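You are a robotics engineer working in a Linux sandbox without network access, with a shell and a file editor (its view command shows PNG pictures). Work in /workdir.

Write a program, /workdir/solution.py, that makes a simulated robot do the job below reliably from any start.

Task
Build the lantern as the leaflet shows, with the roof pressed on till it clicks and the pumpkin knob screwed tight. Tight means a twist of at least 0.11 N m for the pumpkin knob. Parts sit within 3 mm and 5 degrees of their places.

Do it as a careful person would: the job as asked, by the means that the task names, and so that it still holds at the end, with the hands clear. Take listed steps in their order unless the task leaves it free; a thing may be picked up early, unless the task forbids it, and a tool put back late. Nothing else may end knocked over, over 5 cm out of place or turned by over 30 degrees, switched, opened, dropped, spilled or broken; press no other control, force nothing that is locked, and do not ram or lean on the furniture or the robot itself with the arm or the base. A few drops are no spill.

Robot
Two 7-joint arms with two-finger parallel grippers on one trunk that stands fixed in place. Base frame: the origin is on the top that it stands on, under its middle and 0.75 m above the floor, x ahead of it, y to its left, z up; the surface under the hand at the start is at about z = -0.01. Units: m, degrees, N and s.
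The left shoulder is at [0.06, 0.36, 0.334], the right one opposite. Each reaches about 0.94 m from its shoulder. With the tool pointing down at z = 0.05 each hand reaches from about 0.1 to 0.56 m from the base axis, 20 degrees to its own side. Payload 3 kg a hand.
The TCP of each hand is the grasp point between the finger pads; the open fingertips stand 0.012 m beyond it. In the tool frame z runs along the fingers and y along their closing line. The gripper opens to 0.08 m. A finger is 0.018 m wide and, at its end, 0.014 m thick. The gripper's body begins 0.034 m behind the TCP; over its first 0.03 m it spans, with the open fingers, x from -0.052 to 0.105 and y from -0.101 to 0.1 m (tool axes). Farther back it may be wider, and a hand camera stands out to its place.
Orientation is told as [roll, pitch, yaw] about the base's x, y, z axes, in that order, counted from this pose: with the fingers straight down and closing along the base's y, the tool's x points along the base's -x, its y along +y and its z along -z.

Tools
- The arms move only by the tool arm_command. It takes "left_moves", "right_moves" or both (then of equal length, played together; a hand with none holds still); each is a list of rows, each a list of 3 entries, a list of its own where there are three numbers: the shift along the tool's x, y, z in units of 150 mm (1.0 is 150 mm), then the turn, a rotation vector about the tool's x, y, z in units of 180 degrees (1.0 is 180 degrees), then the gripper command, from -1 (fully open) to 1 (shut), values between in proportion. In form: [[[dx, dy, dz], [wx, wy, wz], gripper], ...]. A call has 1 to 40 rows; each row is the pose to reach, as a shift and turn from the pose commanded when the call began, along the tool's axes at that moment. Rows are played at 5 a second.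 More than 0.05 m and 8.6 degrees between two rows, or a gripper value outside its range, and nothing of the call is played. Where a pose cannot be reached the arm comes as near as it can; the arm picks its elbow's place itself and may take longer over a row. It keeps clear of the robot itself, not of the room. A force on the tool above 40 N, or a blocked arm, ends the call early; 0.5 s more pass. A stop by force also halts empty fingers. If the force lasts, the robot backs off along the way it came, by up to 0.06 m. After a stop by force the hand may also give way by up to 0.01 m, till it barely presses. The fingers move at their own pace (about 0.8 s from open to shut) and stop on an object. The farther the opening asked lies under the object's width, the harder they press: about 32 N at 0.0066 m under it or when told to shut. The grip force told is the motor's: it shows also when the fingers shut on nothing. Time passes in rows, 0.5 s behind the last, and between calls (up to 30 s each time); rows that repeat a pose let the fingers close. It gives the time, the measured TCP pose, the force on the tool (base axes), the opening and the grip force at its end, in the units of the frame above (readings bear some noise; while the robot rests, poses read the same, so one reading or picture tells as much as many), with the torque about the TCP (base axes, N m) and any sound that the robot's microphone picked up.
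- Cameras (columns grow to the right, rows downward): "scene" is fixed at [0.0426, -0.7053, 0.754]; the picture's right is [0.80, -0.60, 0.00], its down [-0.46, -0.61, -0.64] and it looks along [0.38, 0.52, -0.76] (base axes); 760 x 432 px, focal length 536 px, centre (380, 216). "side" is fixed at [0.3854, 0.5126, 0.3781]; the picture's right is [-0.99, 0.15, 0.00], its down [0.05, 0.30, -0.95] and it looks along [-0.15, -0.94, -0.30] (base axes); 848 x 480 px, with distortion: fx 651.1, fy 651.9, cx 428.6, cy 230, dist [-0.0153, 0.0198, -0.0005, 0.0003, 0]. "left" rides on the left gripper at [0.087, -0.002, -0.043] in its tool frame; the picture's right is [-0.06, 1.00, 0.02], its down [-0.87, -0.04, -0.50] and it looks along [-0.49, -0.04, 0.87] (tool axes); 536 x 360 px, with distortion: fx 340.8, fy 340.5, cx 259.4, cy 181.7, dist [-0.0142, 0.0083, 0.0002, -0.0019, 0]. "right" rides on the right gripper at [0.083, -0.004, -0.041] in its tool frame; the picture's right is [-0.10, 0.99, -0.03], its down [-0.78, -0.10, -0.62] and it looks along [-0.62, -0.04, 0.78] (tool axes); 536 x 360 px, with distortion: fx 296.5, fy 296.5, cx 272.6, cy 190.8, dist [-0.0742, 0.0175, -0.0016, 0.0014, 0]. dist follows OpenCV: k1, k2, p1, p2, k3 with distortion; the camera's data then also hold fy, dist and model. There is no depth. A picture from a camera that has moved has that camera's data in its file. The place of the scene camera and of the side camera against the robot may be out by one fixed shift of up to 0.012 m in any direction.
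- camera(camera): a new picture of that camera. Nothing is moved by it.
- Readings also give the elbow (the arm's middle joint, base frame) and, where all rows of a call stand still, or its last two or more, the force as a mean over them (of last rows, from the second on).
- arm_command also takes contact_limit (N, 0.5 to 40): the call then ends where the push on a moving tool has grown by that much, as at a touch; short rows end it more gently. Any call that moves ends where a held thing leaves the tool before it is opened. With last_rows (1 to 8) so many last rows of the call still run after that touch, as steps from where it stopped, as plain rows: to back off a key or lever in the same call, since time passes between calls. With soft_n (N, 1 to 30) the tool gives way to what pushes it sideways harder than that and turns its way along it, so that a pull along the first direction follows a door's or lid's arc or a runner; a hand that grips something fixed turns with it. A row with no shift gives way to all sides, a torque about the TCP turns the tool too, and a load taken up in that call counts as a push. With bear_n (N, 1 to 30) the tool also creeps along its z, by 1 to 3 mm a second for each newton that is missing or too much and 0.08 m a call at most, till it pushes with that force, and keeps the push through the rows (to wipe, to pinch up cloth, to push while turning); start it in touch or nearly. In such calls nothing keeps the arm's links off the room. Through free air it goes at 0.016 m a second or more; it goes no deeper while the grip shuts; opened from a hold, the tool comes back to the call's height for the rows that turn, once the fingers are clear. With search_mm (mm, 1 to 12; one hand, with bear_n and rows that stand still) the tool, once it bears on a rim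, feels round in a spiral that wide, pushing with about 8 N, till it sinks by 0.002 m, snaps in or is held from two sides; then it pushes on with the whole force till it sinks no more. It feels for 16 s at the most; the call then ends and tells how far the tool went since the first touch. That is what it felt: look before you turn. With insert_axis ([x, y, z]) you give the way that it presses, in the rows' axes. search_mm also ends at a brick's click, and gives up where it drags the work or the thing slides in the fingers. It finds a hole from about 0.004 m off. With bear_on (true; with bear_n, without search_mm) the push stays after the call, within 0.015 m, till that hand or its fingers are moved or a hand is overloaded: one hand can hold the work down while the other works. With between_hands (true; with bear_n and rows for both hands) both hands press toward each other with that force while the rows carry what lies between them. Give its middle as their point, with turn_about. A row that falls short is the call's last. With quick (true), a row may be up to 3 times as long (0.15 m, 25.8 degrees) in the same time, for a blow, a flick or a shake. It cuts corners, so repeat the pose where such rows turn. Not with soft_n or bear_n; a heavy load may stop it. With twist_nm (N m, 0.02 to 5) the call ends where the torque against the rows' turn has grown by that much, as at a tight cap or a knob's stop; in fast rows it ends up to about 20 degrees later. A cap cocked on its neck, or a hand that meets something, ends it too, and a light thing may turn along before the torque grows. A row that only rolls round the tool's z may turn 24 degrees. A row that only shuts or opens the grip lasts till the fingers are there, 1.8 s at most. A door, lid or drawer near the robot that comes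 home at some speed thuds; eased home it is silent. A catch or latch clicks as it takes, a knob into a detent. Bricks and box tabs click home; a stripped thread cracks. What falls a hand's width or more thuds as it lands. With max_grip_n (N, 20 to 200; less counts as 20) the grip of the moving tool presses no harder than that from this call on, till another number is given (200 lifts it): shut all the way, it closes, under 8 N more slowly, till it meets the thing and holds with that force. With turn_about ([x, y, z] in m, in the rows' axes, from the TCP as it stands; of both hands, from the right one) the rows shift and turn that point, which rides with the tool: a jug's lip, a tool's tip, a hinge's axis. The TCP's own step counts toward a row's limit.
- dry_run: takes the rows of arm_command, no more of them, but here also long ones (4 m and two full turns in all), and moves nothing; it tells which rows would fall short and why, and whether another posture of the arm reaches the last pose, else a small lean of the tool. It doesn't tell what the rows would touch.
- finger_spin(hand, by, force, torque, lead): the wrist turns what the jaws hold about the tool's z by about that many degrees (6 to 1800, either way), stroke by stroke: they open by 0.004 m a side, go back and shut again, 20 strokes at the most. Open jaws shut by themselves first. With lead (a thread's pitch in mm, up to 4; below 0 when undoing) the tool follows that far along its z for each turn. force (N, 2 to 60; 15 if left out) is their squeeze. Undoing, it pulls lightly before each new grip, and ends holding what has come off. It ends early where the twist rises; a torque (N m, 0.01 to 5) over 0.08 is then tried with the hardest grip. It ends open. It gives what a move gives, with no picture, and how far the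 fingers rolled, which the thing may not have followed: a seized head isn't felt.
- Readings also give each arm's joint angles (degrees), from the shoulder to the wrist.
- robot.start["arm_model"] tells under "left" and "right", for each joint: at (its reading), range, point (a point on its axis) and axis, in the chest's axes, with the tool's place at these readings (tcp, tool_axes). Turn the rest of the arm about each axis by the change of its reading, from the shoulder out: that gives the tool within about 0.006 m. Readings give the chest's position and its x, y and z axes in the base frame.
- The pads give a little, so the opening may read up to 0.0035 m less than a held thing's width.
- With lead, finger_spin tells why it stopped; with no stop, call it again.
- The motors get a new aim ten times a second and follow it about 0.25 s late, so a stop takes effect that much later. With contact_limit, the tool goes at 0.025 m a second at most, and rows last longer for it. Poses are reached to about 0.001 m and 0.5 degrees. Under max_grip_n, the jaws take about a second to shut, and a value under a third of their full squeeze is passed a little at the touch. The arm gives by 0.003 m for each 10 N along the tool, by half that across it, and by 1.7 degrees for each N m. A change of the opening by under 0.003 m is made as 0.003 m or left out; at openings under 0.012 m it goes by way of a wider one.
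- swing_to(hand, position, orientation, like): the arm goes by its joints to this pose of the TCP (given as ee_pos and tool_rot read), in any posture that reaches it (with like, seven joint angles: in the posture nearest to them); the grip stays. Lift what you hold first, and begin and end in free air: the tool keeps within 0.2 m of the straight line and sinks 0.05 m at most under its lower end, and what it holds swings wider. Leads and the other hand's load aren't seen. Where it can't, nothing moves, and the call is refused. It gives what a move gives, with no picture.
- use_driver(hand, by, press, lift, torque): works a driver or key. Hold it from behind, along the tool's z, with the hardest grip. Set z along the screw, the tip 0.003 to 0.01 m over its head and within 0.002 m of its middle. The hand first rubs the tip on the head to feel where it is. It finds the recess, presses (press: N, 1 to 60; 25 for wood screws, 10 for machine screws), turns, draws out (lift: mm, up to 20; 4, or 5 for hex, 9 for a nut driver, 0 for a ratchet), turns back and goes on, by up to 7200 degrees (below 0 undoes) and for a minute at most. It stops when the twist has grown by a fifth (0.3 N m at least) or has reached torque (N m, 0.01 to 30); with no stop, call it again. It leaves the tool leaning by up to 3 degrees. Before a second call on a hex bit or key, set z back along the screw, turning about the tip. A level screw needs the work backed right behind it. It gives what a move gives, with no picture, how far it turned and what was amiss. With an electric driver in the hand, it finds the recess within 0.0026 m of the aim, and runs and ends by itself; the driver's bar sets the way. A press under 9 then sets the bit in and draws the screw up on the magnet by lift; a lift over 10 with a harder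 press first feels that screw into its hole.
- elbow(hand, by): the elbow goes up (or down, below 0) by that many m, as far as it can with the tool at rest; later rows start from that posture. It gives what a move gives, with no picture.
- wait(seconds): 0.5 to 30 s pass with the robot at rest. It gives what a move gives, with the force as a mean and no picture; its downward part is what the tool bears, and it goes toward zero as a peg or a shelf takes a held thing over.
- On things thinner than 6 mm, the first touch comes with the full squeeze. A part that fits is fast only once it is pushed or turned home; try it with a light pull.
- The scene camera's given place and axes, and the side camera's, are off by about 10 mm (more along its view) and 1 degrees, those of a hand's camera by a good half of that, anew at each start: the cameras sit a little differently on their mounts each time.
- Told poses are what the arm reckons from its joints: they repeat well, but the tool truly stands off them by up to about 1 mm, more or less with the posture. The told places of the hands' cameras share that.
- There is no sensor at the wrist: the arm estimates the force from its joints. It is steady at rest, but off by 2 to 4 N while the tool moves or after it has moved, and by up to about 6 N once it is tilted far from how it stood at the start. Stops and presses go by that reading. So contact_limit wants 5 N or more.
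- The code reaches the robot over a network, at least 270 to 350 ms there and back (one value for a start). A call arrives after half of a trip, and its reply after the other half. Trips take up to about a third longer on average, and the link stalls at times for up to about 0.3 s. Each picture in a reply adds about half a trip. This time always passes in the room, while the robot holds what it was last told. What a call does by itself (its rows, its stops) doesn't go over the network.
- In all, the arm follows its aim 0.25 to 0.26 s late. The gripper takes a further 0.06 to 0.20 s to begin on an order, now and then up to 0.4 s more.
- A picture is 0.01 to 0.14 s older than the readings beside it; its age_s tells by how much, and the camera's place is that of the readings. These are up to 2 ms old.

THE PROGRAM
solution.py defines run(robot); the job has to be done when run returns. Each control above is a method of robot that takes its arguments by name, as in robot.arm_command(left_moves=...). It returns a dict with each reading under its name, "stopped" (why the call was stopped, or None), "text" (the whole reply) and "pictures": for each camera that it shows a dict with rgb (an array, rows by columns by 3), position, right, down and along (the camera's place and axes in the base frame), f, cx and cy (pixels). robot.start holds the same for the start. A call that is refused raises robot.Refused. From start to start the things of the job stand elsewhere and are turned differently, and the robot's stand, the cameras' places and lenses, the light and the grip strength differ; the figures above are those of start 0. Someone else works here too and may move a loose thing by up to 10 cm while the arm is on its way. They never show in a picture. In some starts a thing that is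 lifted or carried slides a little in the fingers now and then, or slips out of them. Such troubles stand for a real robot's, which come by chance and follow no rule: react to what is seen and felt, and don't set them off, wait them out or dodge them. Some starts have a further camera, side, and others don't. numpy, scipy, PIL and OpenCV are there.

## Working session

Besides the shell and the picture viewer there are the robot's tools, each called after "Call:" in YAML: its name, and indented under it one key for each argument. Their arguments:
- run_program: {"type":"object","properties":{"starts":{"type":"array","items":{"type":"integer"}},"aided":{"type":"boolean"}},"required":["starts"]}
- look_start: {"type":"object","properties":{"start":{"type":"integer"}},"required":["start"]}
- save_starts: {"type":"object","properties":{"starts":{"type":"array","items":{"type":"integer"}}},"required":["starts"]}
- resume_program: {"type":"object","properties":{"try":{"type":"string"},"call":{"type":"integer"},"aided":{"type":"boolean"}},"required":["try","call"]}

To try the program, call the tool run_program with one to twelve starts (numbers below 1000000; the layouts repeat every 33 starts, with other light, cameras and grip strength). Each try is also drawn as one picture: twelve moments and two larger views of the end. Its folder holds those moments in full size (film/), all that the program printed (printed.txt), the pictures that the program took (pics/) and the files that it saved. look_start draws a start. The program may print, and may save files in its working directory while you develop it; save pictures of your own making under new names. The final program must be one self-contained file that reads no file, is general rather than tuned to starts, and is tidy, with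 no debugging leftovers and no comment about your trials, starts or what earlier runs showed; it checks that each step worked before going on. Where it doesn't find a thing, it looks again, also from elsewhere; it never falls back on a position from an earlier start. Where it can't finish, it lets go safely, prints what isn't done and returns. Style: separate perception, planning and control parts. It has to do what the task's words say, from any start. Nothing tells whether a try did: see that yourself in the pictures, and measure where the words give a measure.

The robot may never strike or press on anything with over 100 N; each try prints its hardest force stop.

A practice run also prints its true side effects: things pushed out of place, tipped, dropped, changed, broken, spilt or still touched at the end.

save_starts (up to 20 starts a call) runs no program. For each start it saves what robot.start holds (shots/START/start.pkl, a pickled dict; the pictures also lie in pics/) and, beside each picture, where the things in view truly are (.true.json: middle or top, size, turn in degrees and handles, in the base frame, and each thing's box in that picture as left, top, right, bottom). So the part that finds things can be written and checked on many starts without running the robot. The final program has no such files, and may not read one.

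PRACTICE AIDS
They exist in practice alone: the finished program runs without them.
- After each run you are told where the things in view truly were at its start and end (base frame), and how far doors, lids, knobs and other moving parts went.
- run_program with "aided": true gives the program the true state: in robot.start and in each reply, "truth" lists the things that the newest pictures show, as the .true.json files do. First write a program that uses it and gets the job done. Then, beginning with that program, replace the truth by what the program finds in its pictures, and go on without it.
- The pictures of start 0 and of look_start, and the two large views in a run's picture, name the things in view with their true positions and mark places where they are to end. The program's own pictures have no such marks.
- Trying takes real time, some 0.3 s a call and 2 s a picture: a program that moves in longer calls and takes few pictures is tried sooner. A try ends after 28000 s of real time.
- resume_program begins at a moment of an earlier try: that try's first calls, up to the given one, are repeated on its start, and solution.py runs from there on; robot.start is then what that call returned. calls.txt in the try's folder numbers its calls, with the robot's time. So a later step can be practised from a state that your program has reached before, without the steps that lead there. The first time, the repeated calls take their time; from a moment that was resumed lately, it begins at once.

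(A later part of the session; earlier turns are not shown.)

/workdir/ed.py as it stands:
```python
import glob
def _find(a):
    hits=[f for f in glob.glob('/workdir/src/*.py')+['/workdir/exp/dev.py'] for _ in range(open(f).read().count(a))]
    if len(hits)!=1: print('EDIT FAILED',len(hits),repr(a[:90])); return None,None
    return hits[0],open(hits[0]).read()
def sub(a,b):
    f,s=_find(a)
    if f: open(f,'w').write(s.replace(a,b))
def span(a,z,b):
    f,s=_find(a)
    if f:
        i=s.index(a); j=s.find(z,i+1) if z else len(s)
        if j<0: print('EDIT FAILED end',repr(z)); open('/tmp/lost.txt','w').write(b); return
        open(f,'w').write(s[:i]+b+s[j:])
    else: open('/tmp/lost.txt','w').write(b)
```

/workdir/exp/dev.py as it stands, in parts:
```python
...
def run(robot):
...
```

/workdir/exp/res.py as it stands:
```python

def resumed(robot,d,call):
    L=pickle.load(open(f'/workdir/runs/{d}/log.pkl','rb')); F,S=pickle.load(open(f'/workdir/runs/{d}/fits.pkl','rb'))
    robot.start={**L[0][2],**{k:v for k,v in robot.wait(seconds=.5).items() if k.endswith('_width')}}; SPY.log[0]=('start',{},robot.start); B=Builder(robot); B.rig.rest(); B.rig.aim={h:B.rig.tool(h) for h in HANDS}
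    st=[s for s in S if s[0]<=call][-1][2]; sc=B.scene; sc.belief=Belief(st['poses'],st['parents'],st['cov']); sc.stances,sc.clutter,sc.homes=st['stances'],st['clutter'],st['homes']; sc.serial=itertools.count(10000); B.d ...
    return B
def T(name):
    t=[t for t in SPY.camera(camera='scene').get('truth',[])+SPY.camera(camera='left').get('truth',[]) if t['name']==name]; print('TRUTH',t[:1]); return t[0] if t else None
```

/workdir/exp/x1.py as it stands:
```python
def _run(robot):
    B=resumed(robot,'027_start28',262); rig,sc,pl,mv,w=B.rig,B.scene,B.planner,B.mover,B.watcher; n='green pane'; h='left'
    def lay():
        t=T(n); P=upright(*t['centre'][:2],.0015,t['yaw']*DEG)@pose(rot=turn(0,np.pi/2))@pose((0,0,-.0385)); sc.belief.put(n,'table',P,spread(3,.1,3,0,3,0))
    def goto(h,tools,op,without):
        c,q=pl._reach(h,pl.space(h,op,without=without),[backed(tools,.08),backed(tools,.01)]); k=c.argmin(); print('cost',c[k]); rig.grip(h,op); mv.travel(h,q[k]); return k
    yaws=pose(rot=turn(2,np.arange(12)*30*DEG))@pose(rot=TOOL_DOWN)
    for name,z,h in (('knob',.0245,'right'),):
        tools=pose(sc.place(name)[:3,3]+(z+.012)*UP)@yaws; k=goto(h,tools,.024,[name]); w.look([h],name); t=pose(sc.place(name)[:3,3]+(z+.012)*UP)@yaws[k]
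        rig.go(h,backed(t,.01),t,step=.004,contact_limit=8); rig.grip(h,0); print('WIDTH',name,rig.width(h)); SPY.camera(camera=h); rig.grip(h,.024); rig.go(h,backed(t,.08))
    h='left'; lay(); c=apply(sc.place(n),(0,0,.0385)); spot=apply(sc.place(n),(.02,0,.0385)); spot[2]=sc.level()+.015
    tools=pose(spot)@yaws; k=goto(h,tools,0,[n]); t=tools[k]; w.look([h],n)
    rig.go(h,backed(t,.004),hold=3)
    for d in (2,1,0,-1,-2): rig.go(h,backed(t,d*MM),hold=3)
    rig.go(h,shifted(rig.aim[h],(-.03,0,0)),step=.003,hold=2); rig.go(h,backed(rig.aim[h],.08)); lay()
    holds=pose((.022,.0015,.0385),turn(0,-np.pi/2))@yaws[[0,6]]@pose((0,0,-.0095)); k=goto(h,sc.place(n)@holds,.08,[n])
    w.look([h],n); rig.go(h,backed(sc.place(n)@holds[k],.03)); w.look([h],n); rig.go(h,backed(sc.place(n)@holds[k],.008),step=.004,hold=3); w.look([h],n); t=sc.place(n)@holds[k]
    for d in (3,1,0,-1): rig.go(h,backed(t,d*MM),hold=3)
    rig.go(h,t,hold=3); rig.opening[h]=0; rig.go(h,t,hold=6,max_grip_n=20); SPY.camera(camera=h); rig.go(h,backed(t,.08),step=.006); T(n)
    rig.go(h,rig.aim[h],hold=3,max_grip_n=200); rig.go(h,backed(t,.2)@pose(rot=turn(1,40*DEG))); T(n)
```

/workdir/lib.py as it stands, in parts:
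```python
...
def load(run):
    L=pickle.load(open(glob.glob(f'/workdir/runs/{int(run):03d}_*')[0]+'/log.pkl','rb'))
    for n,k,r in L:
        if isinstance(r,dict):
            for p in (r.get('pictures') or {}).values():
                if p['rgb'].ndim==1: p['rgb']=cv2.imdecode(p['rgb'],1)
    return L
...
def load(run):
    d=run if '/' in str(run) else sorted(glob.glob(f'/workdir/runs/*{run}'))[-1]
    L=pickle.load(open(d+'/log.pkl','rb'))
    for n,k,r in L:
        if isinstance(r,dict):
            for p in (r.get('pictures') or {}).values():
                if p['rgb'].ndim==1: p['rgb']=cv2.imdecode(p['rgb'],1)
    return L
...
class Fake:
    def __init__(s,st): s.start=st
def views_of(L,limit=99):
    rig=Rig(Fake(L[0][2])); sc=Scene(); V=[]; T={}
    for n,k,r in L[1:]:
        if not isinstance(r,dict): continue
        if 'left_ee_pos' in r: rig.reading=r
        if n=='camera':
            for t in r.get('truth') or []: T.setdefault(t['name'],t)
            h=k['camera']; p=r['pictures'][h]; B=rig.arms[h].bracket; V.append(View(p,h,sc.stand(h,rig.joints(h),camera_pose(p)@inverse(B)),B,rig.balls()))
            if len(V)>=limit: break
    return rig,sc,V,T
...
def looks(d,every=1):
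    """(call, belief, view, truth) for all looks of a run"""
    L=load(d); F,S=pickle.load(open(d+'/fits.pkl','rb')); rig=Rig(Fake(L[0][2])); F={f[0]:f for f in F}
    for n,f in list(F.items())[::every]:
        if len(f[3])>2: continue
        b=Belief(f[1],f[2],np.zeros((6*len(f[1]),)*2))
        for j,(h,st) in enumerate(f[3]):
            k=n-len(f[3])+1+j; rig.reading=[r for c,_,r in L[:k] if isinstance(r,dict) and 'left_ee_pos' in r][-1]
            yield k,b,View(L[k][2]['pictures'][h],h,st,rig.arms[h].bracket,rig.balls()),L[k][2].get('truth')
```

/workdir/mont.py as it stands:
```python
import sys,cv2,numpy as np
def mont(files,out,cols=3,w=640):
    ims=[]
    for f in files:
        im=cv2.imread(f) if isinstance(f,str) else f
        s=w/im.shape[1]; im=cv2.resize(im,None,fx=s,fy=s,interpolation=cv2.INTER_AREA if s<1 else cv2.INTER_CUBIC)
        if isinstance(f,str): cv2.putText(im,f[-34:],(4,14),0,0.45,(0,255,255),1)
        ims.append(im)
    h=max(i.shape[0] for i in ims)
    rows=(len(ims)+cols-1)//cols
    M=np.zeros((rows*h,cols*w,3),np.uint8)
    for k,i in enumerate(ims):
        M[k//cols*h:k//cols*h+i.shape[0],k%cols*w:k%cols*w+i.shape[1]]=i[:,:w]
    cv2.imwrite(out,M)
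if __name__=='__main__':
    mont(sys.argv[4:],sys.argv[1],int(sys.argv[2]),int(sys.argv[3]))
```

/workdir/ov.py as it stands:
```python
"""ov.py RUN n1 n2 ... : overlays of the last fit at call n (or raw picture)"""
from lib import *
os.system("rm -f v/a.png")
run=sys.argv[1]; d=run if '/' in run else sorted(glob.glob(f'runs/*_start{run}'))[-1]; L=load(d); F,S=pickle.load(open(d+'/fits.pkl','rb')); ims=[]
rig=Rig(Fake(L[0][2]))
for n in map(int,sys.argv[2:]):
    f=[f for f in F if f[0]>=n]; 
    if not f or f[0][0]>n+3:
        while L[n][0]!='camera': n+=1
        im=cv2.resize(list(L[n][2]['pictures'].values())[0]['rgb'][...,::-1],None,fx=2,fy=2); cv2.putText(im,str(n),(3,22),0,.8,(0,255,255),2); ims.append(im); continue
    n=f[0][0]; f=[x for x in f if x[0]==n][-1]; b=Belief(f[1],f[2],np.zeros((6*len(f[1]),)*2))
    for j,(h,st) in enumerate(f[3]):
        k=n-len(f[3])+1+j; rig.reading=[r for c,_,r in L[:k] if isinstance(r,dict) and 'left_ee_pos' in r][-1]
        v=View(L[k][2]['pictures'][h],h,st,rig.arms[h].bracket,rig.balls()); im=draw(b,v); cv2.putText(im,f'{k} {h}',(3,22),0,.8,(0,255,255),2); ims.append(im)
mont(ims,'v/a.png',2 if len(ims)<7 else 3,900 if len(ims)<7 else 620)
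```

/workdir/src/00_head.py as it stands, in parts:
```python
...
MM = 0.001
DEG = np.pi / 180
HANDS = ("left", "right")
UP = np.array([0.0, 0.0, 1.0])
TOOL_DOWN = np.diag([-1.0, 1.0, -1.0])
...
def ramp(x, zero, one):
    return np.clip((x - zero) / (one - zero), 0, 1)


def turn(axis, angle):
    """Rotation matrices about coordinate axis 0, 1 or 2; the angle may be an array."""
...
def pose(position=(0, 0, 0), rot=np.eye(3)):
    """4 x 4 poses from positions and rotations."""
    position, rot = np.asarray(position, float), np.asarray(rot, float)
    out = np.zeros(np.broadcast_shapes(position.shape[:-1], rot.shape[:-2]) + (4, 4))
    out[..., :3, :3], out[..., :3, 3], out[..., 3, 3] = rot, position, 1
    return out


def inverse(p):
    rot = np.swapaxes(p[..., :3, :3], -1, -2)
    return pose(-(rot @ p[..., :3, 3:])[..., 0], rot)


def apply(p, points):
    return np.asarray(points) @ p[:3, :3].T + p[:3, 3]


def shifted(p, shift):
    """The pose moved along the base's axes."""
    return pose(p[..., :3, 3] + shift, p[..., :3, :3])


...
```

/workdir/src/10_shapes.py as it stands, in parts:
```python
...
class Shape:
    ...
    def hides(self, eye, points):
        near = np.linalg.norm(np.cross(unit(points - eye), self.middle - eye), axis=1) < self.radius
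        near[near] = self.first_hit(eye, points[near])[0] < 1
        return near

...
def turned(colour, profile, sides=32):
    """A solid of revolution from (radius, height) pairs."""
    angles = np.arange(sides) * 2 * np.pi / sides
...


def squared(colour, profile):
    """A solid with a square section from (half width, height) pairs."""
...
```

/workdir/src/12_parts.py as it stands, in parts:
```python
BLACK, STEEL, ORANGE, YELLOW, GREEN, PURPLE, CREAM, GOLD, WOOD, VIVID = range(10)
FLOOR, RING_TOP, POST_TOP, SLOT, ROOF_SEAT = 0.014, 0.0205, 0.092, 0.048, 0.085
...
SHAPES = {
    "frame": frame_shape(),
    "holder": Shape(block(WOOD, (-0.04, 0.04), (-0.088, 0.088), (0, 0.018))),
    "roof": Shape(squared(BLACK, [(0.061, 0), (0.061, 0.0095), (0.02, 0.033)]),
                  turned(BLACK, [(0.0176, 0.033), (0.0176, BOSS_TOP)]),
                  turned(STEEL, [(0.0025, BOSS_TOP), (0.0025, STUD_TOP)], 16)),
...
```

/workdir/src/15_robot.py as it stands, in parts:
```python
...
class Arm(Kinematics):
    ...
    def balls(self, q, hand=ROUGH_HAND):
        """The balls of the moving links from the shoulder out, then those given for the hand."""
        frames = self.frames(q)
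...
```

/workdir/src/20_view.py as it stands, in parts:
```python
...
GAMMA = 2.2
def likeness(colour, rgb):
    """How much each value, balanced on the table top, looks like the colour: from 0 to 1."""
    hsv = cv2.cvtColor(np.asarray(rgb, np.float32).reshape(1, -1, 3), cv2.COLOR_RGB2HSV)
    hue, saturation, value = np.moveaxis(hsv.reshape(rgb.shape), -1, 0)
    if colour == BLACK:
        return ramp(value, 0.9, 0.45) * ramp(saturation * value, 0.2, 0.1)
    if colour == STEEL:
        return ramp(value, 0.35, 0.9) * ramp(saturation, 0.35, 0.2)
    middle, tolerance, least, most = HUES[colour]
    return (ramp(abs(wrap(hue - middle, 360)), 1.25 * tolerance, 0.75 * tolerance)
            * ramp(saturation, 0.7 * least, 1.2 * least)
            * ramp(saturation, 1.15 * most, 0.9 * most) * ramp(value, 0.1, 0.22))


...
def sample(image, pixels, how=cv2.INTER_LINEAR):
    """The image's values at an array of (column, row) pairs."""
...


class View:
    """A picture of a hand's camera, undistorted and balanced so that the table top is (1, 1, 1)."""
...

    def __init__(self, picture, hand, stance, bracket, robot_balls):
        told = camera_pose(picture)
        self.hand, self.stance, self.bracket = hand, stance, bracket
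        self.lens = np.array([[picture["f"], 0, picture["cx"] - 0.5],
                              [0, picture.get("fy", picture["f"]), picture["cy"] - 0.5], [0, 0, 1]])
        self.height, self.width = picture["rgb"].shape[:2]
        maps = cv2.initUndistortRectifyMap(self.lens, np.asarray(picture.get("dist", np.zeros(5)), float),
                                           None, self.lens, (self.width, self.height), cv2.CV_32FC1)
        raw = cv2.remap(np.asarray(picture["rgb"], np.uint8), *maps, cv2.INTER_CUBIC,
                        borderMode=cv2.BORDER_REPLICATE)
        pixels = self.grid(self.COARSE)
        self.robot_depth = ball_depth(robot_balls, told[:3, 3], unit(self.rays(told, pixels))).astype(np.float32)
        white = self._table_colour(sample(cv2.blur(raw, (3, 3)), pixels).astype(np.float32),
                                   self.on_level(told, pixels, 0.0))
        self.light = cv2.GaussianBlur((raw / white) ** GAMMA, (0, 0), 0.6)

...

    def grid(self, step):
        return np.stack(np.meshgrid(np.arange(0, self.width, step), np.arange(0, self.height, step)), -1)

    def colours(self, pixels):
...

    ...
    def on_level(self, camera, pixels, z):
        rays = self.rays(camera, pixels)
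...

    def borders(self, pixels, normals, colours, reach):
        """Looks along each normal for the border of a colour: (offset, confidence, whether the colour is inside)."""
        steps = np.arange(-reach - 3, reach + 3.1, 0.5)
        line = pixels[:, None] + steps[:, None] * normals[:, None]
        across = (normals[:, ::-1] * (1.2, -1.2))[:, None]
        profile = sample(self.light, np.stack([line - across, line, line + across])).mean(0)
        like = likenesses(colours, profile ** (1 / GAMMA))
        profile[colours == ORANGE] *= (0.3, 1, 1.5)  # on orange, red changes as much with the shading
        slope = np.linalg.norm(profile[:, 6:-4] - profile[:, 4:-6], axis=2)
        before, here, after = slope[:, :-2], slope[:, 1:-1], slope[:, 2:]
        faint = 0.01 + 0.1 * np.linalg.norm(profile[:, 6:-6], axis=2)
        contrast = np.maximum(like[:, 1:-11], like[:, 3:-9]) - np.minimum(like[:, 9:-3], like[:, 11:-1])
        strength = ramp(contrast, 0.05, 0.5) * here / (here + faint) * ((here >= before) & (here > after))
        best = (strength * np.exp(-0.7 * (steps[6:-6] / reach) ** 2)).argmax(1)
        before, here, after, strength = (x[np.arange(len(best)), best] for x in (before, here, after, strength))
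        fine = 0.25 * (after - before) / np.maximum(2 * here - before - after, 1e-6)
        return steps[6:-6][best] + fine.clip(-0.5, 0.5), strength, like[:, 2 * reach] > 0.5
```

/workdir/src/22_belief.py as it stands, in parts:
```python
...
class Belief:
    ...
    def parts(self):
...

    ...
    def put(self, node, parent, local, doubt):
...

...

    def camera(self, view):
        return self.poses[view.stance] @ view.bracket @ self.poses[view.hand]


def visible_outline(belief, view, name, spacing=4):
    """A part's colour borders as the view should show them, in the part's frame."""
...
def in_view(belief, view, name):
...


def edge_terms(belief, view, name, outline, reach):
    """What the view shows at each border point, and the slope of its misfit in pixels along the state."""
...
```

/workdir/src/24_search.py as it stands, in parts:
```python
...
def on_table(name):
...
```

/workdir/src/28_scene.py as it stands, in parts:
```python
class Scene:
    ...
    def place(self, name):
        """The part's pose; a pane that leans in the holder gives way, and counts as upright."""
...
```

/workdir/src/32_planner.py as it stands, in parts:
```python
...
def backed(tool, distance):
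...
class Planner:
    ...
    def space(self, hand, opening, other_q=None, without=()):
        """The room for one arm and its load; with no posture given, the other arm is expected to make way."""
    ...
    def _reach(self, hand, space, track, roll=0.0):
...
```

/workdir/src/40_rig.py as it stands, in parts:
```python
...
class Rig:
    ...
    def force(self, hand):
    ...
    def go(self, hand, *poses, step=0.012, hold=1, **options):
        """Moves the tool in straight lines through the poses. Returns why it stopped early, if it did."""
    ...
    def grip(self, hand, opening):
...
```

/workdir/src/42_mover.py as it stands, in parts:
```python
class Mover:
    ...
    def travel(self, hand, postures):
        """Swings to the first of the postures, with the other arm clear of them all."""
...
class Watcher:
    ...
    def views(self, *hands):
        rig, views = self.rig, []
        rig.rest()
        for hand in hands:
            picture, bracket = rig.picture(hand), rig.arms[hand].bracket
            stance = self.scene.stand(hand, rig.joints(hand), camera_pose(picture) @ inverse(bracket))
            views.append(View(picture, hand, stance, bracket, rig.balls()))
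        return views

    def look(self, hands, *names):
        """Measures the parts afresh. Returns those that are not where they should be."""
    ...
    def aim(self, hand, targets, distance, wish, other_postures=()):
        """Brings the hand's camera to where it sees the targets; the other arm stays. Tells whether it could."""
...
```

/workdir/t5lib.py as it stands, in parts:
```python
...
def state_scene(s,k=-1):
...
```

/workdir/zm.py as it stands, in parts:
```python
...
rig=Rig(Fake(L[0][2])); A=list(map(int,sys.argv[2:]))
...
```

```bash
cd /workdir && python3 - <<'E'
s=open('exp/x1.py').read()
s=s.replace("tools=pose(sc.place(name)[:3,3]+(z+.012)*UP)@yaws; k=goto(h,tools,.024,[name]); w.look([h],name); t=pose(sc.place(name)[:3,3]+(z+.012)*UP)@yaws[k]",
"Y=np.vstack([pose(z*UP)@yaws@pose(rot=turn(1,a*DEG))@pose((np.sign(a)*.007,0,-.0125)) for a in (0,15,-15,30,-30)]); tools=pose(sc.place(name)[:3,3])@Y; k=goto(h,tools,.024,[name]); w.look([h],name); t=pose(sc.place(name)[:3,3])@Y[k]")
s=s.replace("SPY.camera(camera=h); rig.grip(h,.024);","SPY.camera(camera=h); rig.go(h,shifted(t,.02*UP),step=.004); SPY.camera(camera=h); T('pumpkin knob'); rig.go(h,t,step=.004); rig.grip(h,.024);")
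open('exp/x1.py','w').write(s)
E
./mk exp/dev.py exp/res.py exp/x1.py
```

```text
(no output)
```

Call:
resume_program:
  try: "027_start28"
  call: 262
  aided: true

```text
start 28: the program ran to its end; ended at 450 s after 23 calls; force stops 0; side effects: none; picture: runs/030_start28/film.png
truly, at the start (base frame, m): lantern frame middle [0.356, -0.251, 0.041], turned -173.0 degrees; battery candle middle [0.202, -0.297, 0.03], turned 94.0 degrees; orange pane middle [0.351, -0.092, 0.039], turned -82.0 degrees; green pane middle [0.256, -0.105, 0.039], turned -82.0 degrees; purple pane middle [0.392, -0.086, 0.039], turned -82.0 degrees; yellow pane middle [0.301, -0.099, 0.039], turned -82.0 degrees; lantern roof middle [0.351, -0.474, 0.026], turned 119.0 degrees; pumpkin knob middle [0.172, -0.418, 0.009], turned -67.0 degrees; lantern leaflet middle [0.606, -0.144, 0.127], turned -77.0 degrees; skeleton arm middle [0.318, -0.63, 0.09], turned -84.0 degrees; skeleton arm middle [0.274, -0.635, 0.09], turned -84.0 degrees; skeleton leaflet middle [0.537, -0.748, 0.127], turned -101.0 degrees; limb holder middle [0.274, -0.639, 0.03], turned -84.0 degrees; skeleton leg middle [0.195, -0.624, 0.039], turned -84.0 degrees; thumb knob middle [0.378, 0.028, 0.014], turned 85.0 degrees; skeleton leg middle [0.201, -0.671, 0.039], turned -84.0 degrees
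truly, at the end (base frame, m): lantern frame middle [0.356, -0.251, 0.041], turned -173.0 degrees; battery candle middle [0.356, -0.252, 0.044], turned 41.0 degrees; orange pane middle [0.351, -0.092, 0.039], turned -82.0 degrees; green pane middle [0.197, -0.155, -0.004], turned -76.0 degrees; purple pane middle [0.404, -0.245, 0.047], turned -83.0 degrees; yellow pane middle [0.349, -0.204, 0.047], turned -173.0 degrees; lantern roof middle [0.351, -0.474, 0.026], turned 119.0 degrees; pumpkin knob middle [0.172, -0.418, 0.009], turned -67.0 degrees
```

```bash
cd /workdir && ./sh 28 | grep -v -E "camera|swing_to|\^\^" | sed 's/q \[[^]]*\]//' | cut -c1-170
```

```text
cost inf
  #3 go right 413.8 [0.4015,-0.4978,0.2409] [1.8,-25.6,95.2]   F [0.7,1.2,4.1] -0.02 g 0.0239 0.0 
CRASH Traceback (most recent call last):
  File "solution.py",line 2065,in run
    try: _run(SPY)
  File "solution.py",line 2090,in _run
    Y=np.vstack([pose(z*UP)@yaws@pose(rot=turn(1,a*DEG))@pose((np.sign(a)*.007,0,-.0125)) for a in (0,15,-15,30,-30)]); tools=pose(sc.place(name)[:3,3])@Y; k=goto(h,tools
  File "solution.py",line 2087,in goto
    c,q=pl._reach(h,pl.space(h,op,without=without),[backed(tools,.08),backed(tools,.01)]); k=c.argmin(); print('cost',c[k]); rig.grip(h,op); mv.travel(h,q[k]); return k
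  File "solution.py",line 1630,in travel
    raise Setback(f"the {hand} arm finds no way")
<run_path>.Setback: the right arm finds no way
```

```bash
cd /workdir && ./p5 f28; sed -i "s/'knob',.0245,'right'/'knob',.0245,'left'/" exp/x1.py; ./mk exp/dev.py exp/res.py exp/x1.py; python3 - <<'E'
from t5lib import *
pl=state_scene('/workdir/runs/027_start28'); sc=pl.scene;yaws=pose(rot=turn(2,np.arange(12)*30*DEG))@pose(rot=TOOL_DOWN)
Y=np.vstack([pose(.0245*UP)@yaws@pose(rot=turn(1,a*DEG))@pose((np.sign(a)*.007,0,-.0125)) for a in (0,15,-15,30,-30,45,-45)]); tools=pose(sc.place('knob')[:3,3])@Y
for h in HANDS: print(pl._reach(h,pl.space(h,.024,without=['knob']),[backed(tools,.08),backed(tools,.01)])[0].reshape(7,-1).min(1))
E
```

```text
Traceback (most recent call last):
  File "/workdir/t5.py", line 3, in <module>
    pl=any_scene(n); sc=pl.scene; b=sc.belief; t=time.time(); out=[]
  File "/workdir/t5lib.py", line 32, in any_scene
    if a[0]!='r': return _any(a)
                         ~~~~^^^
  File "/workdir/t5lib.py", line 29, in any_scene
    def any_scene(a): return state_scene(a[1:],0 if a[0]=='f' else -1) if a[0] in 'sf' else truth_scene(int(a))
                             ~~~~~~~~~~~^^^^^^^^^^^^^^^^^^^^^^^^^^^^^^
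  File "/workdir/t5lib.py", line 26, in state_scene
    d=rundir(str(s)); F,S=pickle.load(open(d+'/fits.pkl','rb')); st=S[k][2]; sc=Scene(); sc.belief=Belief(st['poses'],st['parents'],st['cov']); sc.stances,sc.clutter,sc.homes=st['stances'],st['clutter'],st['homes']
                                                                    ~^^^
IndexError: list index out of range
[inf inf inf inf inf inf inf]
[   inf    inf    inf    inf    inf 0.7536    inf]
```

```bash
cd /workdir && sed -i "s/'knob',.0245,'left'/'knob',.0245,'right'/; s/(0,15,-15,30,-30)/(0,15,-15,30,-30,45)/" exp/x1.py; ./mk exp/dev.py exp/res.py exp/x1.py; cat >> lib.py <<'E'
def rundir(run):
    if '/' in run: return run
    if '_' in run: return glob.glob('/workdir/runs/%03d_start%s'%(int(run.split('_')[0]),run.split('_')[1]))[0]
    return [d for d in sorted(glob.glob(f'/workdir/runs/*_start{run}')) if os.path.exists(d+'/fits.pkl') and 'find frame' in open(d+'/printed.txt').read(15000)][-1]
E
```

```text
(no output)
```

Call:
resume_program:
  try: "027_start28"
  call: 262
  aided: true

```text
start 28: the program ran to its end; ended at 519 s after 66 calls; force stops 0; side effects: lantern pane green is still touched; picture: runs/031_start28/film.png
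truly, at the start (base frame, m): lantern frame middle [0.356, -0.251, 0.041], turned -173.0 degrees; battery candle middle [0.202, -0.297, 0.03], turned 94.0 degrees; orange pane middle [0.351, -0.092, 0.039], turned -82.0 degrees; green pane middle [0.256, -0.105, 0.039], turned -82.0 degrees; purple pane middle [0.392, -0.086, 0.039], turned -82.0 degrees; yellow pane middle [0.301, -0.099, 0.039], turned -82.0 degrees; lantern roof middle [0.351, -0.474, 0.026], turned 119.0 degrees; pumpkin knob middle [0.172, -0.418, 0.009], turned -67.0 degrees; lantern leaflet middle [0.606, -0.144, 0.127], turned -77.0 degrees; skeleton arm middle [0.318, -0.63, 0.09], turned -84.0 degrees; skeleton arm middle [0.274, -0.635, 0.09], turned -84.0 degrees; skeleton leaflet middle [0.537, -0.748, 0.127], turned -101.0 degrees; limb holder middle [0.274, -0.639, 0.03], turned -84.0 degrees; skeleton leg middle [0.195, -0.624, 0.039], turned -84.0 degrees; thumb knob middle [0.378, 0.028, 0.014], turned 85.0 degrees; skeleton leg middle [0.201, -0.671, 0.039], turned -84.0 degrees
truly, at the end (base frame, m): lantern frame middle [0.356, -0.251, 0.041], turned -173.0 degrees; battery candle middle [0.356, -0.252, 0.044], turned 41.0 degrees; orange pane middle [0.351, -0.092, 0.039], turned -82.0 degrees; green pane middle [0.167, -0.152, 0.152], turned -75.0 degrees; purple pane middle [0.404, -0.245, 0.047], turned -83.0 degrees; yellow pane middle [0.349, -0.204, 0.047], turned -173.0 degrees; lantern roof middle [0.351, -0.474, 0.026], turned 119.0 degrees; pumpkin knob middle [0.17, -0.417, 0.009], turned -64.0 degrees; pane holder middle [0.326, -0.095, 0.004], turned -82.0 degrees; green spider leg middle [0.208, 0.096, 0.027], turned -84.0 degrees; green spider leg middle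 [0.25, 0.1, 0.027], turned -84.0 degrees; thumb knob middle [0.378, 0.028, 0.014], turned 85.0 degrees; green spider leg middle [0.292, 0.105, 0.027], turned -84.0 degrees; green spider leg middle [0.333, 0.109, 0.027], turned -84.0 degrees; green leg holder middle [0.268, 0.131, 0.007], turned -84.0 degrees; lantern leaflet middle [0.606, -0.144, 0.127], turned -77.0 degrees
```

```bash
cd /workdir && ./sh 28 | grep -v -E "camera|swing_to|\^\^" | sed 's/q \[[^]]*\]//' | cut -c1-170
```

```text
cost 0.7525753870586339
  #3 go right 413.8 [0.4015,-0.4978,0.2409] [1.8,-25.6,95.2]   F [0.7,1.0,4.1] -0.03 g 0.0239 0.0 
  update frame=8/15~7 *knob=44/44~0
  #12 go right 434.0 [0.1778,-0.42,0.0357] [0.1,45.0,-30.0]   F [0.6,-0.7,2.7] -0.05 g 0.0239 0.1 
  #13 go right 435.9 [0.178,-0.4202,0.0359] [0.1,45.0,-30.0]   F [1.0,-0.1,3.4] -0.03 g 0.0 25.3 
WIDTH knob 0.0
  #15 go right 438.5 [0.1777,-0.4199,0.0555] [0.1,45.0,-29.9]   F [-0.2,0.1,0.7] -0.27 g 0.0 24.9 
TRUTH [{'name': 'pumpkin knob','centre': [0.171,-0.417,0.009],'size': [0.031,0.031,0.029],'yaw': -64.0,'tilt': 0,'foot_top_z': [-0.005,0.024]}]
  #19 go right 442.0 [0.1773,-0.4201,0.036] [0.1,45.1,-30.0]   F [-0.3,1.0,3.5] 0.08 g 0.0 25.2 
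  #20 go right 443.6 [0.1772,-0.42,0.0359] [0.1,45.0,-30.0]   F [-0.3,0.9,3.1] 0.07 g 0.0239 0.1 
  #21 go right 446.0 [0.2265,-0.4484,0.0923] [0.2,45.0,-29.9]   F [0.1,0.6,0.6] -0.19 g 0.0239 0.0 
TRUTH [{'name': 'green pane','centre': [0.197,-0.155,-0.004],'size': [0.089,0.003,0.077],'yaw': -76.0,'tilt': 90,'foot_top_z': [-0.005,-0.002]}]
cost 4.7204678543465e-12
  #24 go left 448.1 [0.4706,0.3594,0.9051] [0.0,-40.0,0.2]   F [-0.5,-1.6,2.0] 0.28 g 0.0 23.3 
  #25 go right 449.6 [0.2261,-0.4481,0.1226] [0.2,45.0,-29.8]   F [-1.5,1.3,0.4] -0.19 g 0.0239 0.1 
  update holder=18/18~0 *green=128/158~1
  #33 go left 468.1 [0.2014,-0.1741,0.0148] [-0.2,0.1,-149.9]   F [2.0,1.0,1.5] 0.03 g 0.0 23.0 
  #34 go left 469.7 [0.2015,-0.1747,0.0126] [-0.2,0.1,-149.9]   F [2.2,0.0,1.3] 0.02 g 0.0 23.1 
  #35 go left 471.3 [0.2015,-0.1747,0.0116] [-0.2,0.1,-149.9]   F [2.3,0.6,0.9] 0.08 g 0.0 23.0 
  #36 go left 472.9 [0.2016,-0.1748,0.0106] [-0.2,0.1,-149.9]   F [2.3,0.6,1.1] 0.04 g 0.0 22.9 
  #37 go left 474.6 [0.2016,-0.175,0.0101] [-0.2,0.1,-149.9]   F [2.1,0.4,2.5] 0.08 g 0.0 22.9 
  #38 go left 476.3 [0.2017,-0.1748,0.01] [-0.2,0.1,-149.9]   F [2.0,1.0,4.0] 0.08 g 0.0 22.4 
  #39 go left 479.6 [0.1724,-0.1746,0.0099] [-0.2,0.1,-149.9]   F [3.1,0.9,5.2] -0.07 g 0.0 23.4 
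  #40 go left 482.1 [0.1717,-0.174,0.0891] [-0.2,0.1,-149.9]   F [1.4,0.5,-0.7] -0.03 g 0.0 22.8 
TRUTH [{'name': 'green pane','centre': [0.168,-0.155,-0.004],'size': [0.089,0.003,0.077],'yaw': -76.0,'tilt': 90,'foot_top_z': [-0.005,-0.002]}]
cost 0.04743351877906749
  #43 go left 485.0 [0.1718,-0.1741,0.089] [-0.2,0.1,-149.9]   F [1.4,0.5,-0.6] -0.03 g 0.0799 0.0 
  update frame=28/43~12 holder=27/29~2 *green=112/114~0
  #47 go left 491.8 [0.1734,-0.1752,0.0386] [-0.2,0.0,-75.7]   F [1.4,-1.3,0.2] 0.06 g 0.0799 0.1 
  update *green=180/207~22
  #50 go left 496.2 [0.1733,-0.1752,0.0165] [-0.2,0.0,-75.7]   F [0.6,0.1,1.1] 0.17 g 0.0799 0.0 
  update *green=177/230~48
  #53 go left 499.7 [0.1733,-0.1755,0.0112] [-0.2,0.0,-75.7]   F [1.2,-0.5,1.0] 0.06 g 0.0799 0.0 
  #54 go left 501.3 [0.1733,-0.1755,0.0095] [-0.2,0.0,-75.7]   F [0.8,-1.0,0.9] 0.15 g 0.0799 0.0 
  #55 go left 502.9 [0.1733,-0.1756,0.0086] [-0.2,0.0,-75.7]   F [0.8,-1.3,1.3] 0.12 g 0.0799 0.0 
  #56 go left 504.5 [0.1735,-0.1756,0.0074] [-0.2,0.0,-75.7]   F [1.4,-1.4,0.5] 0.08 g 0.0799 0.0 
  #57 go left 506.1 [0.1734,-0.1755,0.0084] [-0.2,0.0,-75.7]   F [0.8,-2.2,0.4] 0.06 g 0.0799 0.0 
  #58 go left 508.7 [0.1735,-0.1755,0.0084] [-0.2,0.0,-75.7]   F [0.8,-2.1,0.5] 0.05 g 0.0763 17.8 
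  #60 go left 513.0 [0.1733,-0.1753,0.0888] [-0.2,0.0,-75.7]   F [0.4,0.5,-0.3] 0.07 g 0.0763 18.2 
TRUTH [{'name': 'green pane','centre': [0.168,-0.155,0.077],'size': [0.089,0.003,0.077],'yaw': -76.0,'tilt': 90,'foot_top_z': [0.075,0.078]}]
  #63 go left 515.5 [0.1733,-0.1753,0.0885] [-0.2,0.0,-75.7]   F [0.5,0.5,-0.4] 0.07 g 0.0762 30.4 
  #64 go left 517.6 [0.1734,-0.1755,0.1547] [0.2,22.5,-75.6]   F [1.2,0.1,-0.1] 0.13 g 0.0762 31.3 {'left hand out of reach,approached as far as the arm can': 'row 7 (row
TRUTH [{'name': 'green pane','centre': [0.167,-0.152,0.152],'size': [0.089,0.003,0.077],'yaw': -75.0,'tilt': 90,'foot_top_z': [0.134,0.171]}]
```

```bash
cd /workdir && cat > exp/x2.py <<'E'

def _run(robot):
    B=resumed(robot,'027_start2',66); rig,sc,pl,mv,w=B.rig,B.scene,B.planner,B.mover,B.watcher; h='left'
    def goto(h,tools,op,without):
        c,q=pl._reach(h,pl.space(h,op,without=without),[shifted(tools,.08*UP),tools]); k=c.argmin(); print('cost',c[k]); rig.grip(h,op); mv.travel(h,q[k]); return k
    tip=np.array([(x*.009,y*.010,.012) for x in(-1,1) for y in (-1,1)])
    for name,z,back,a,b,s in (('knob',.025,0,25,25,1),('knob',.025,0.005,10,28,-1),('knob',.025,0,45,0,1),('candle',.055,.016,25,0,-1),('candle',.055,.016,20,20,1)):
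        R=turn(2,np.arange(12)*30*DEG)@turn(0,b*DEG)@turn(1,a*DEG)@TOOL_DOWN; zz=(tip@R[0].T)[:,2]; low=tip[zz<zz.min()+1e-4].mean(0)
        if name=='candle': R=R[R[:,0,2]*s>.25]
        Y=pose(z*UP-(s*back,0,0),R)@pose(-low); k=goto(h,pose(sc.place(name)[:3,3])@Y,0,[name]); w.look([h],name); t=pose(sc.place(name)[:3,3])@Y[k]; T(TN[name])
        rig.go(h,shifted(t,.004*UP),hold=3); f=rig.force(h)[2]
        for d in range(2,-8,-1):
            rig.go(h,shifted(t,d*MM*UP),hold=3)
            if rig.force(h)[2]>f+2.5: break
        print('depth',d); rig.go(h,shifted(rig.aim[h],(s*.04,0,0)),step=.003,hold=2); T(TN[name]); rig.go(h,shifted(rig.aim[h],.08*UP)); t=T(TN[name]); sc.belief.put(name,'table',pose((*t['centre'][:2],0)),on_table(name))
TN={'knob':'pumpkin knob','candle':'battery candle'}
E
./mk exp/dev.py exp/res.py exp/x2.py
```

```text
(no output)
```

Call:
resume_program:
  try: "027_start2"
  call: 66
  aided: true

```text
start 2: the program ran to its end; ended at 168 s after 56 calls; force stops 0; side effects: none; picture: runs/032_start2/film.png
truly, at the start (base frame, m): lantern frame middle [0.328, -0.143, 0.039], turned -30.0 degrees; battery candle middle [0.143, -0.075, 0.028], turned 46.0 degrees; orange pane middle [0.27, 0.025, 0.037], turned 84.0 degrees; green pane middle [0.366, 0.015, 0.037], turned 84.0 degrees; purple pane middle [0.407, 0.01, 0.037], turned -96.0 degrees; yellow pane middle [0.316, 0.02, 0.037], turned -96.0 degrees; lantern roof middle [0.332, -0.311, 0.024], turned -100.0 degrees; pumpkin knob middle [0.176, -0.197, 0.007], turned 163.0 degrees; lantern leaflet middle [0.593, -0.085, 0.125], turned -77.0 degrees; skeleton arm middle [0.316, -0.529, 0.088], turned -84.0 degrees; skeleton leaflet middle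 [0.527, -0.667, 0.125], turned -79.0 degrees; thumb knob middle [0.417, 0.125, 0.012], turned 98.0 degrees; limb holder middle [0.272, -0.537, 0.028], turned -84.0 degrees; pane holder middle [0.341, 0.018, 0.002], turned -96.0 degrees; sweet dish middle [0.435, 0.253, 0.007], turned 97.0 degrees; green spider leg middle [0.337, 0.211, 0.025], turned -84.0 degrees
truly, at the end (base frame, m): lantern frame middle [0.328, -0.143, 0.039], turned -30.0 degrees; battery candle middle [0.143, -0.075, 0.028], turned 46.0 degrees; orange pane middle [0.27, 0.025, 0.037], turned 84.0 degrees; green pane middle [0.366, 0.015, 0.037], turned 84.0 degrees; purple pane middle [0.407, 0.01, 0.037], turned -96.0 degrees; yellow pane middle [0.316, 0.02, 0.037], turned -96.0 degrees; lantern roof middle [0.332, -0.311, 0.024], turned -100.0 degrees; pumpkin knob middle [0.134, -0.197, 0.007], turned 155.0 degrees
```

```bash
cd /workdir && ./sh 2 | grep -v -E "camera|swing_to|\^\^" | grep -B1 -A1 -E "TRUTH|depth|CRASH|Setback" | sed "s/q \[[^]]*\]//; s/'size[^]]*\]//" | cut -c1-130
```

```text
  update frame=61/62~1 roof=116/126~9 *knob=41/45~1
TRUTH [{'name': 'pumpkin knob','centre': [0.176,-0.197,0.007],,'yaw': 163.0,'tilt': 0,'foot_top_z': [-0.007,0.022]}]
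  #10 go left 94.3 [0.1795,-0.1971,0.0398] [27.3,22.6,-138.8]   F [1.3,-0.8,2.2] 0.02 g 0.0 17.9 
  #11 go left 96.0 [0.1794,-0.1974,0.0397] [27.4,22.6,-138.7]   F [1.5,-0.3,6.2] -0.02 g 0.0 18.5 
depth 2
  #12 go left 100.1 [0.2197,-0.1971,0.0374] [27.3,22.6,-138.8]   F [0.7,-1.3,0.6] -0.05 g 0.0 18.7 
TRUTH [{'name': 'pumpkin knob','centre': [0.174,-0.197,0.007],,'yaw': 154.0,'tilt': 0,'foot_top_z': [-0.007,0.022]}]
  #15 go left 103.5 [0.2197,-0.1972,0.1178] [27.3,22.6,-138.8]   F [1.5,-1.9,-2.6] -0.26 g 0.0 17.8 
TRUTH [{'name': 'pumpkin knob','centre': [0.174,-0.197,0.007],,'yaw': 154.0,'tilt': 0,'foot_top_z': [-0.007,0.022]}]
cost 0.9468446293359309
--
  update frame=100/113~13 roof=111/117~6 *knob=42/46~0
TRUTH [{'name': 'pumpkin knob','centre': [0.174,-0.197,0.007],,'yaw': 154.0,'tilt': 0,'foot_top_z': [-0.007,0.022]}]
  #24 go left 113.0 [0.1848,-0.1913,0.0392] [28.2,8.8,-115.2]   F [0.9,-0.6,-1.1] 0.05 g 0.0 17.7 
--
  #29 go left 121.4 [0.1846,-0.1915,0.0344] [28.2,8.7,-115.2]   F [1.2,-0.6,2.9] 0.1 g 0.0 17.9 
depth -2
  #30 go left 125.4 [0.1453,-0.1921,0.0342] [28.3,8.7,-115.1]   F [4.1,-1.3,5.9] -0.06 g 0.0 18.4 
TRUTH [{'name': 'pumpkin knob','centre': [0.134,-0.198,0.007],,'yaw': 154.0,'tilt': 0,'foot_top_z': [-0.007,0.022]}]
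  #33 go left 128.9 [0.1447,-0.1915,0.1129] [28.2,8.7,-115.2]   F [1.7,-0.8,-0.5] -0.12 g 0.0 17.8 
TRUTH [{'name': 'pumpkin knob','centre': [0.134,-0.197,0.007],,'yaw': 155.0,'tilt': 0,'foot_top_z': [-0.007,0.022]}]
cost inf
--
  #37 go left 132.9 [0.1732,-0.1917,0.141] [28.2,8.7,-115.2]   F [1.8,-1.1,-2.0] -0.09 g 0.0 18.4 
CRASH Traceback (most recent call last):
  File "solution.py",line 2065,in run
--
  File "solution.py",line 1630,in travel
    raise Setback(f"the {hand} arm finds no way")
<run_path>.Setback: the left arm finds no way
```

```bash
cd /workdir && cat > e1.py <<'E'
from ed import *
sub('BLACK, STEEL, ORANGE, YELLOW, GREEN, PURPLE, CREAM, GOLD, WOOD, VIVID = range(10)','BLACK, GLOSSY, STEEL, ORANGE, YELLOW, GREEN, PURPLE, CREAM, GOLD, WOOD, VIVID = range(11)')
sub('squared(BLACK, [(0.061, 0)','squared(GLOSSY, [(0.061, 0)')
sub('turned(BLACK, [(0.0176, 0.033)','turned(GLOSSY, [(0.0176, 0.033)')
sub('    if colour == BLACK:','    if colour in (BLACK, GLOSSY):')
sub('''        strength = ramp(contrast''','''        contrast = np.maximum(contrast, 0.3 * ramp(here / faint, 1, 2.5) * (colours == GLOSSY)[:, None])
        strength = ramp(contrast''')
sub('def __init__(self, picture, hand, stance, bracket, robot_balls):','def __init__(self, picture, hand, stance, bracket, robot_balls, places):')
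span('        white = self._table_colour(','    def grid(self','''        spots, bare = self.on_level(told, pixels, 0.0), np.isinf(self.robot_depth)
        for name, place in places.items():
            bare[bare] = ~SHAPES[name].hides(apply(inverse(place), told[:3, 3]), apply(inverse(place), spots[bare]))
        white = self._table_colour(sample(cv2.blur(raw, (3, 3)), pixels).astype(np.float32), spots, bare)
        self.light = cv2.GaussianBlur((raw / white) ** GAMMA, (0, 0), 0.6)

    @staticmethod
    def _table_colour(colours, spots, bare):
        top = colours.max(-1)
        grey = bare & (np.ptp(colours, axis=-1) < 0.3 * top) & (top > 0.55 * np.percentile(top, 80))
        table = grey & (abs(spots[..., 0] - 0.22) < 0.2) & (abs(spots[..., 1]) < 0.9)
        chosen = next(m for m in (table, grey, top >= 0) if m.sum() > 150)
        return np.median(colours[chosen], axis=0).clip(10)

''')
sub('views.append(View(picture, hand, stance, bracket, rig.balls()))','views.append(View(picture, hand, stance, bracket, rig.balls(), self.scene.belief.places()))')
sub('''    def camera(self, view):''','''    def places(self):
        return {part: self.place(part) for part in self.parts()}

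    def camera(self, view):''')
E
python3 e1.py; sed -i 's/B,rig.balls()))/B,rig.balls(),{}))/; s/bracket,rig.balls()),L/bracket,rig.balls(),b.places()),L/' lib.py; sed -i 's/bracket,rig.balls())/bracket,rig.balls(),b.places())/; s/d=run if .* L=load/d=rundir(run); L=load/' ov.py zm.py
cat > t17.py <<'E'
from lib import *
import collections
R=collections.defaultdict(list)
for s in sys.argv[1:]:
    d=rundir(s); F,S=pickle.load(open(d+'/fits.pkl','rb')); a=min(x[0] for x in S if x[1]=='roof'); z=min([x[0] for x in S if x[1]=='knob']+[9999])+60
    for k,b,v,T in looks(d,2):
        if not a<k<z or not in_view(b,v,'roof'): continue
        o=visible_outline(b,v,'roof'); 
        if len(o[0])<20: continue
        m,c,f,_=edge_terms(b,v,'roof',o,5); eye=apply(inverse(b.place('roof')),b.camera(v)[:3,3]); mm=m*np.linalg.norm(o[0]-eye,axis=1)/v.lens[0,0]/MM
        near='own' if eye[2]>.075 and np.hypot(*eye[:2])<.1 else 'side'
        for p,n,x,w in zip(o[0],o[1],mm,c):
            r=np.hypot(*p[:2]); g='stud' if r<.004 else ('boss top' if p[2]>.05 else 'boss side') if r<.018 else 'foot' if p[2]<.0005 else 'corner' if p[2]<.009 else 'eave' if p[2]<.0105 else 'hip'
            R[near,b.parents['roof'],g].append(x if w>.15 else np.nan)
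for k in sorted(R):
    x=np.array(R[k]); print(k,len(x),'found %.2f'%np.isfinite(x).mean(),np.nanpercentile(x,(25,50,75)).round(2))
E
python3 t17.py 22 30 15 26 32 2>&1 | tail -40; ./sh 22 | grep -E "depth roof|Setb" | cut -c1-120
```

```text
('own', 'frame', 'boss top') 127 found 0.96 [-1.39 -1.16 -0.8 ]
('own', 'frame', 'corner') 74 found 0.97 [0.06 0.19 0.65]
('own', 'frame', 'eave') 2576 found 0.93 [-0.06  0.01  0.08]
('own', 'frame', 'foot') 1145 found 1.00 [-0.22 -0.02  0.13]
('own', 'frame', 'stud') 121 found 0.95 [-0.25  0.47  0.82]
('own', 'grip', 'boss side') 145 found 0.46 [0.38 0.46 0.75]
('own', 'grip', 'boss top') 26 found 0.65 [-0.3   0.25  0.5 ]
('own', 'grip', 'corner') 263 found 1.00 [0.05 0.16 0.81]
('own', 'grip', 'eave') 8886 found 0.83 [-0.08 -0.    0.06]
('own', 'grip', 'foot') 5208 found 0.99 [-0.01  0.05  0.46]
('own', 'grip', 'hip') 338 found 0.62 [-1.1  -0.65  0.13]
('own', 'grip', 'stud') 35 found 1.00 [-0.26 -0.01  0.5 ]
('own', 'table', 'boss top') 26 found 1.00 [-1.08 -1.   -0.75]
('own', 'table', 'corner') 12 found 1.00 [0.01 0.05 0.1 ]
('own', 'table', 'eave') 1003 found 0.97 [-0.02  0.03  0.07]
('own', 'table', 'foot') 228 found 0.99 [-0.09  0.    0.27]
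('own', 'table', 'stud') 78 found 0.97 [-0.59  0.06  0.42]
('side', 'frame', 'boss side') 79 found 1.00 [0.03 0.15 0.52]
('side', 'frame', 'boss top') 114 found 0.98 [-1.   -0.69 -0.47]
('side', 'frame', 'corner') 50 found 1.00 [-0.28 -0.12  0.04]
('side', 'frame', 'eave') 196 found 0.99 [-1.06 -0.12  0.06]
('side', 'frame', 'foot') 629 found 0.86 [-0.2   0.05  0.27]
('side', 'frame', 'hip') 321 found 0.96 [0.03 0.17 0.41]
('side', 'frame', 'stud') 24 found 0.42 [-1.13 -0.84  0.21]
('side', 'grip', 'boss side') 387 found 1.00 [0.17 0.42 0.76]
('side', 'grip', 'boss top') 326 found 0.97 [-0.92 -0.35  0.19]
('side', 'grip', 'corner') 251 found 0.99 [-0.17  0.03  0.29]
('side', 'grip', 'eave') 605 found 1.00 [-0.09  0.19  0.57]
('side', 'grip', 'foot') 2202 found 0.92 [-0.05  0.19  0.58]
('side', 'grip', 'hip') 1593 found 0.98 [0.07 0.28 0.53]
('side', 'grip', 'stud') 35 found 0.37 [-3.65  0.43  0.61]
('side', 'table', 'boss side') 12 found 1.00 [-0.07 -0.01  0.06]
('side', 'table', 'boss top') 27 found 0.78 [-0.85 -0.7  -0.54]
('side', 'table', 'corner') 4 found 1.00 [-0.17 -0.1  -0.07]
('side', 'table', 'eave') 126 found 0.94 [-0.13  0.25  0.37]
('side', 'table', 'foot') 51 found 1.00 [0.06 0.11 0.15]
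('side', 'table', 'hip') 27 found 1.00 [0.49 0.55 0.58]
('side', 'table', 'stud') 17 found 1.00 [-0.19  0.06  0.44]
  depth roof [[-0.03,0.65,0.7],[0.01,0.11,-0.7],[-0.29,0.36,-0.44],[0.27,0.4,0.44]]
  depth roof [[0.19,0.31,1.2],[0.2,-0.04,-0.62],[0.01,0.12,-0.13],[0.37,0.15,0.71]]
  depth roof [[0.2,0.27,0.99],[0.22,-0.13,-0.49],[0.01,0.06,-0.15],[0.42,0.08,0.66]]
  depth roof [[0.22,1.11,1.24],[0.27,0.3,-0.5],[-0.17,0.67,0.05],[0.66,0.73,0.68]]
  depth roof [[-0.66,1.04,1.34],[-0.6,-0.01,-0.47],[-1.16,0.48,0.09],[-0.11,0.55,0.78]]
  depth roof [[0.96,0.7,1.13],[1.03,-0.24,0.46],[0.52,0.2,0.5],[1.47,0.26,1.1]]
  depth roof [[-0.06,-0.28,0.12],[-0.2,1.5,-0.18],[0.76,0.68,-0.21],[-1.02,0.54,0.16]]
  depth roof [[0.63,1.03,4.65],[0.77,-1.47,3.31],[-0.54,-0.29,4.53],[1.95,-0.15,3.43]]
```

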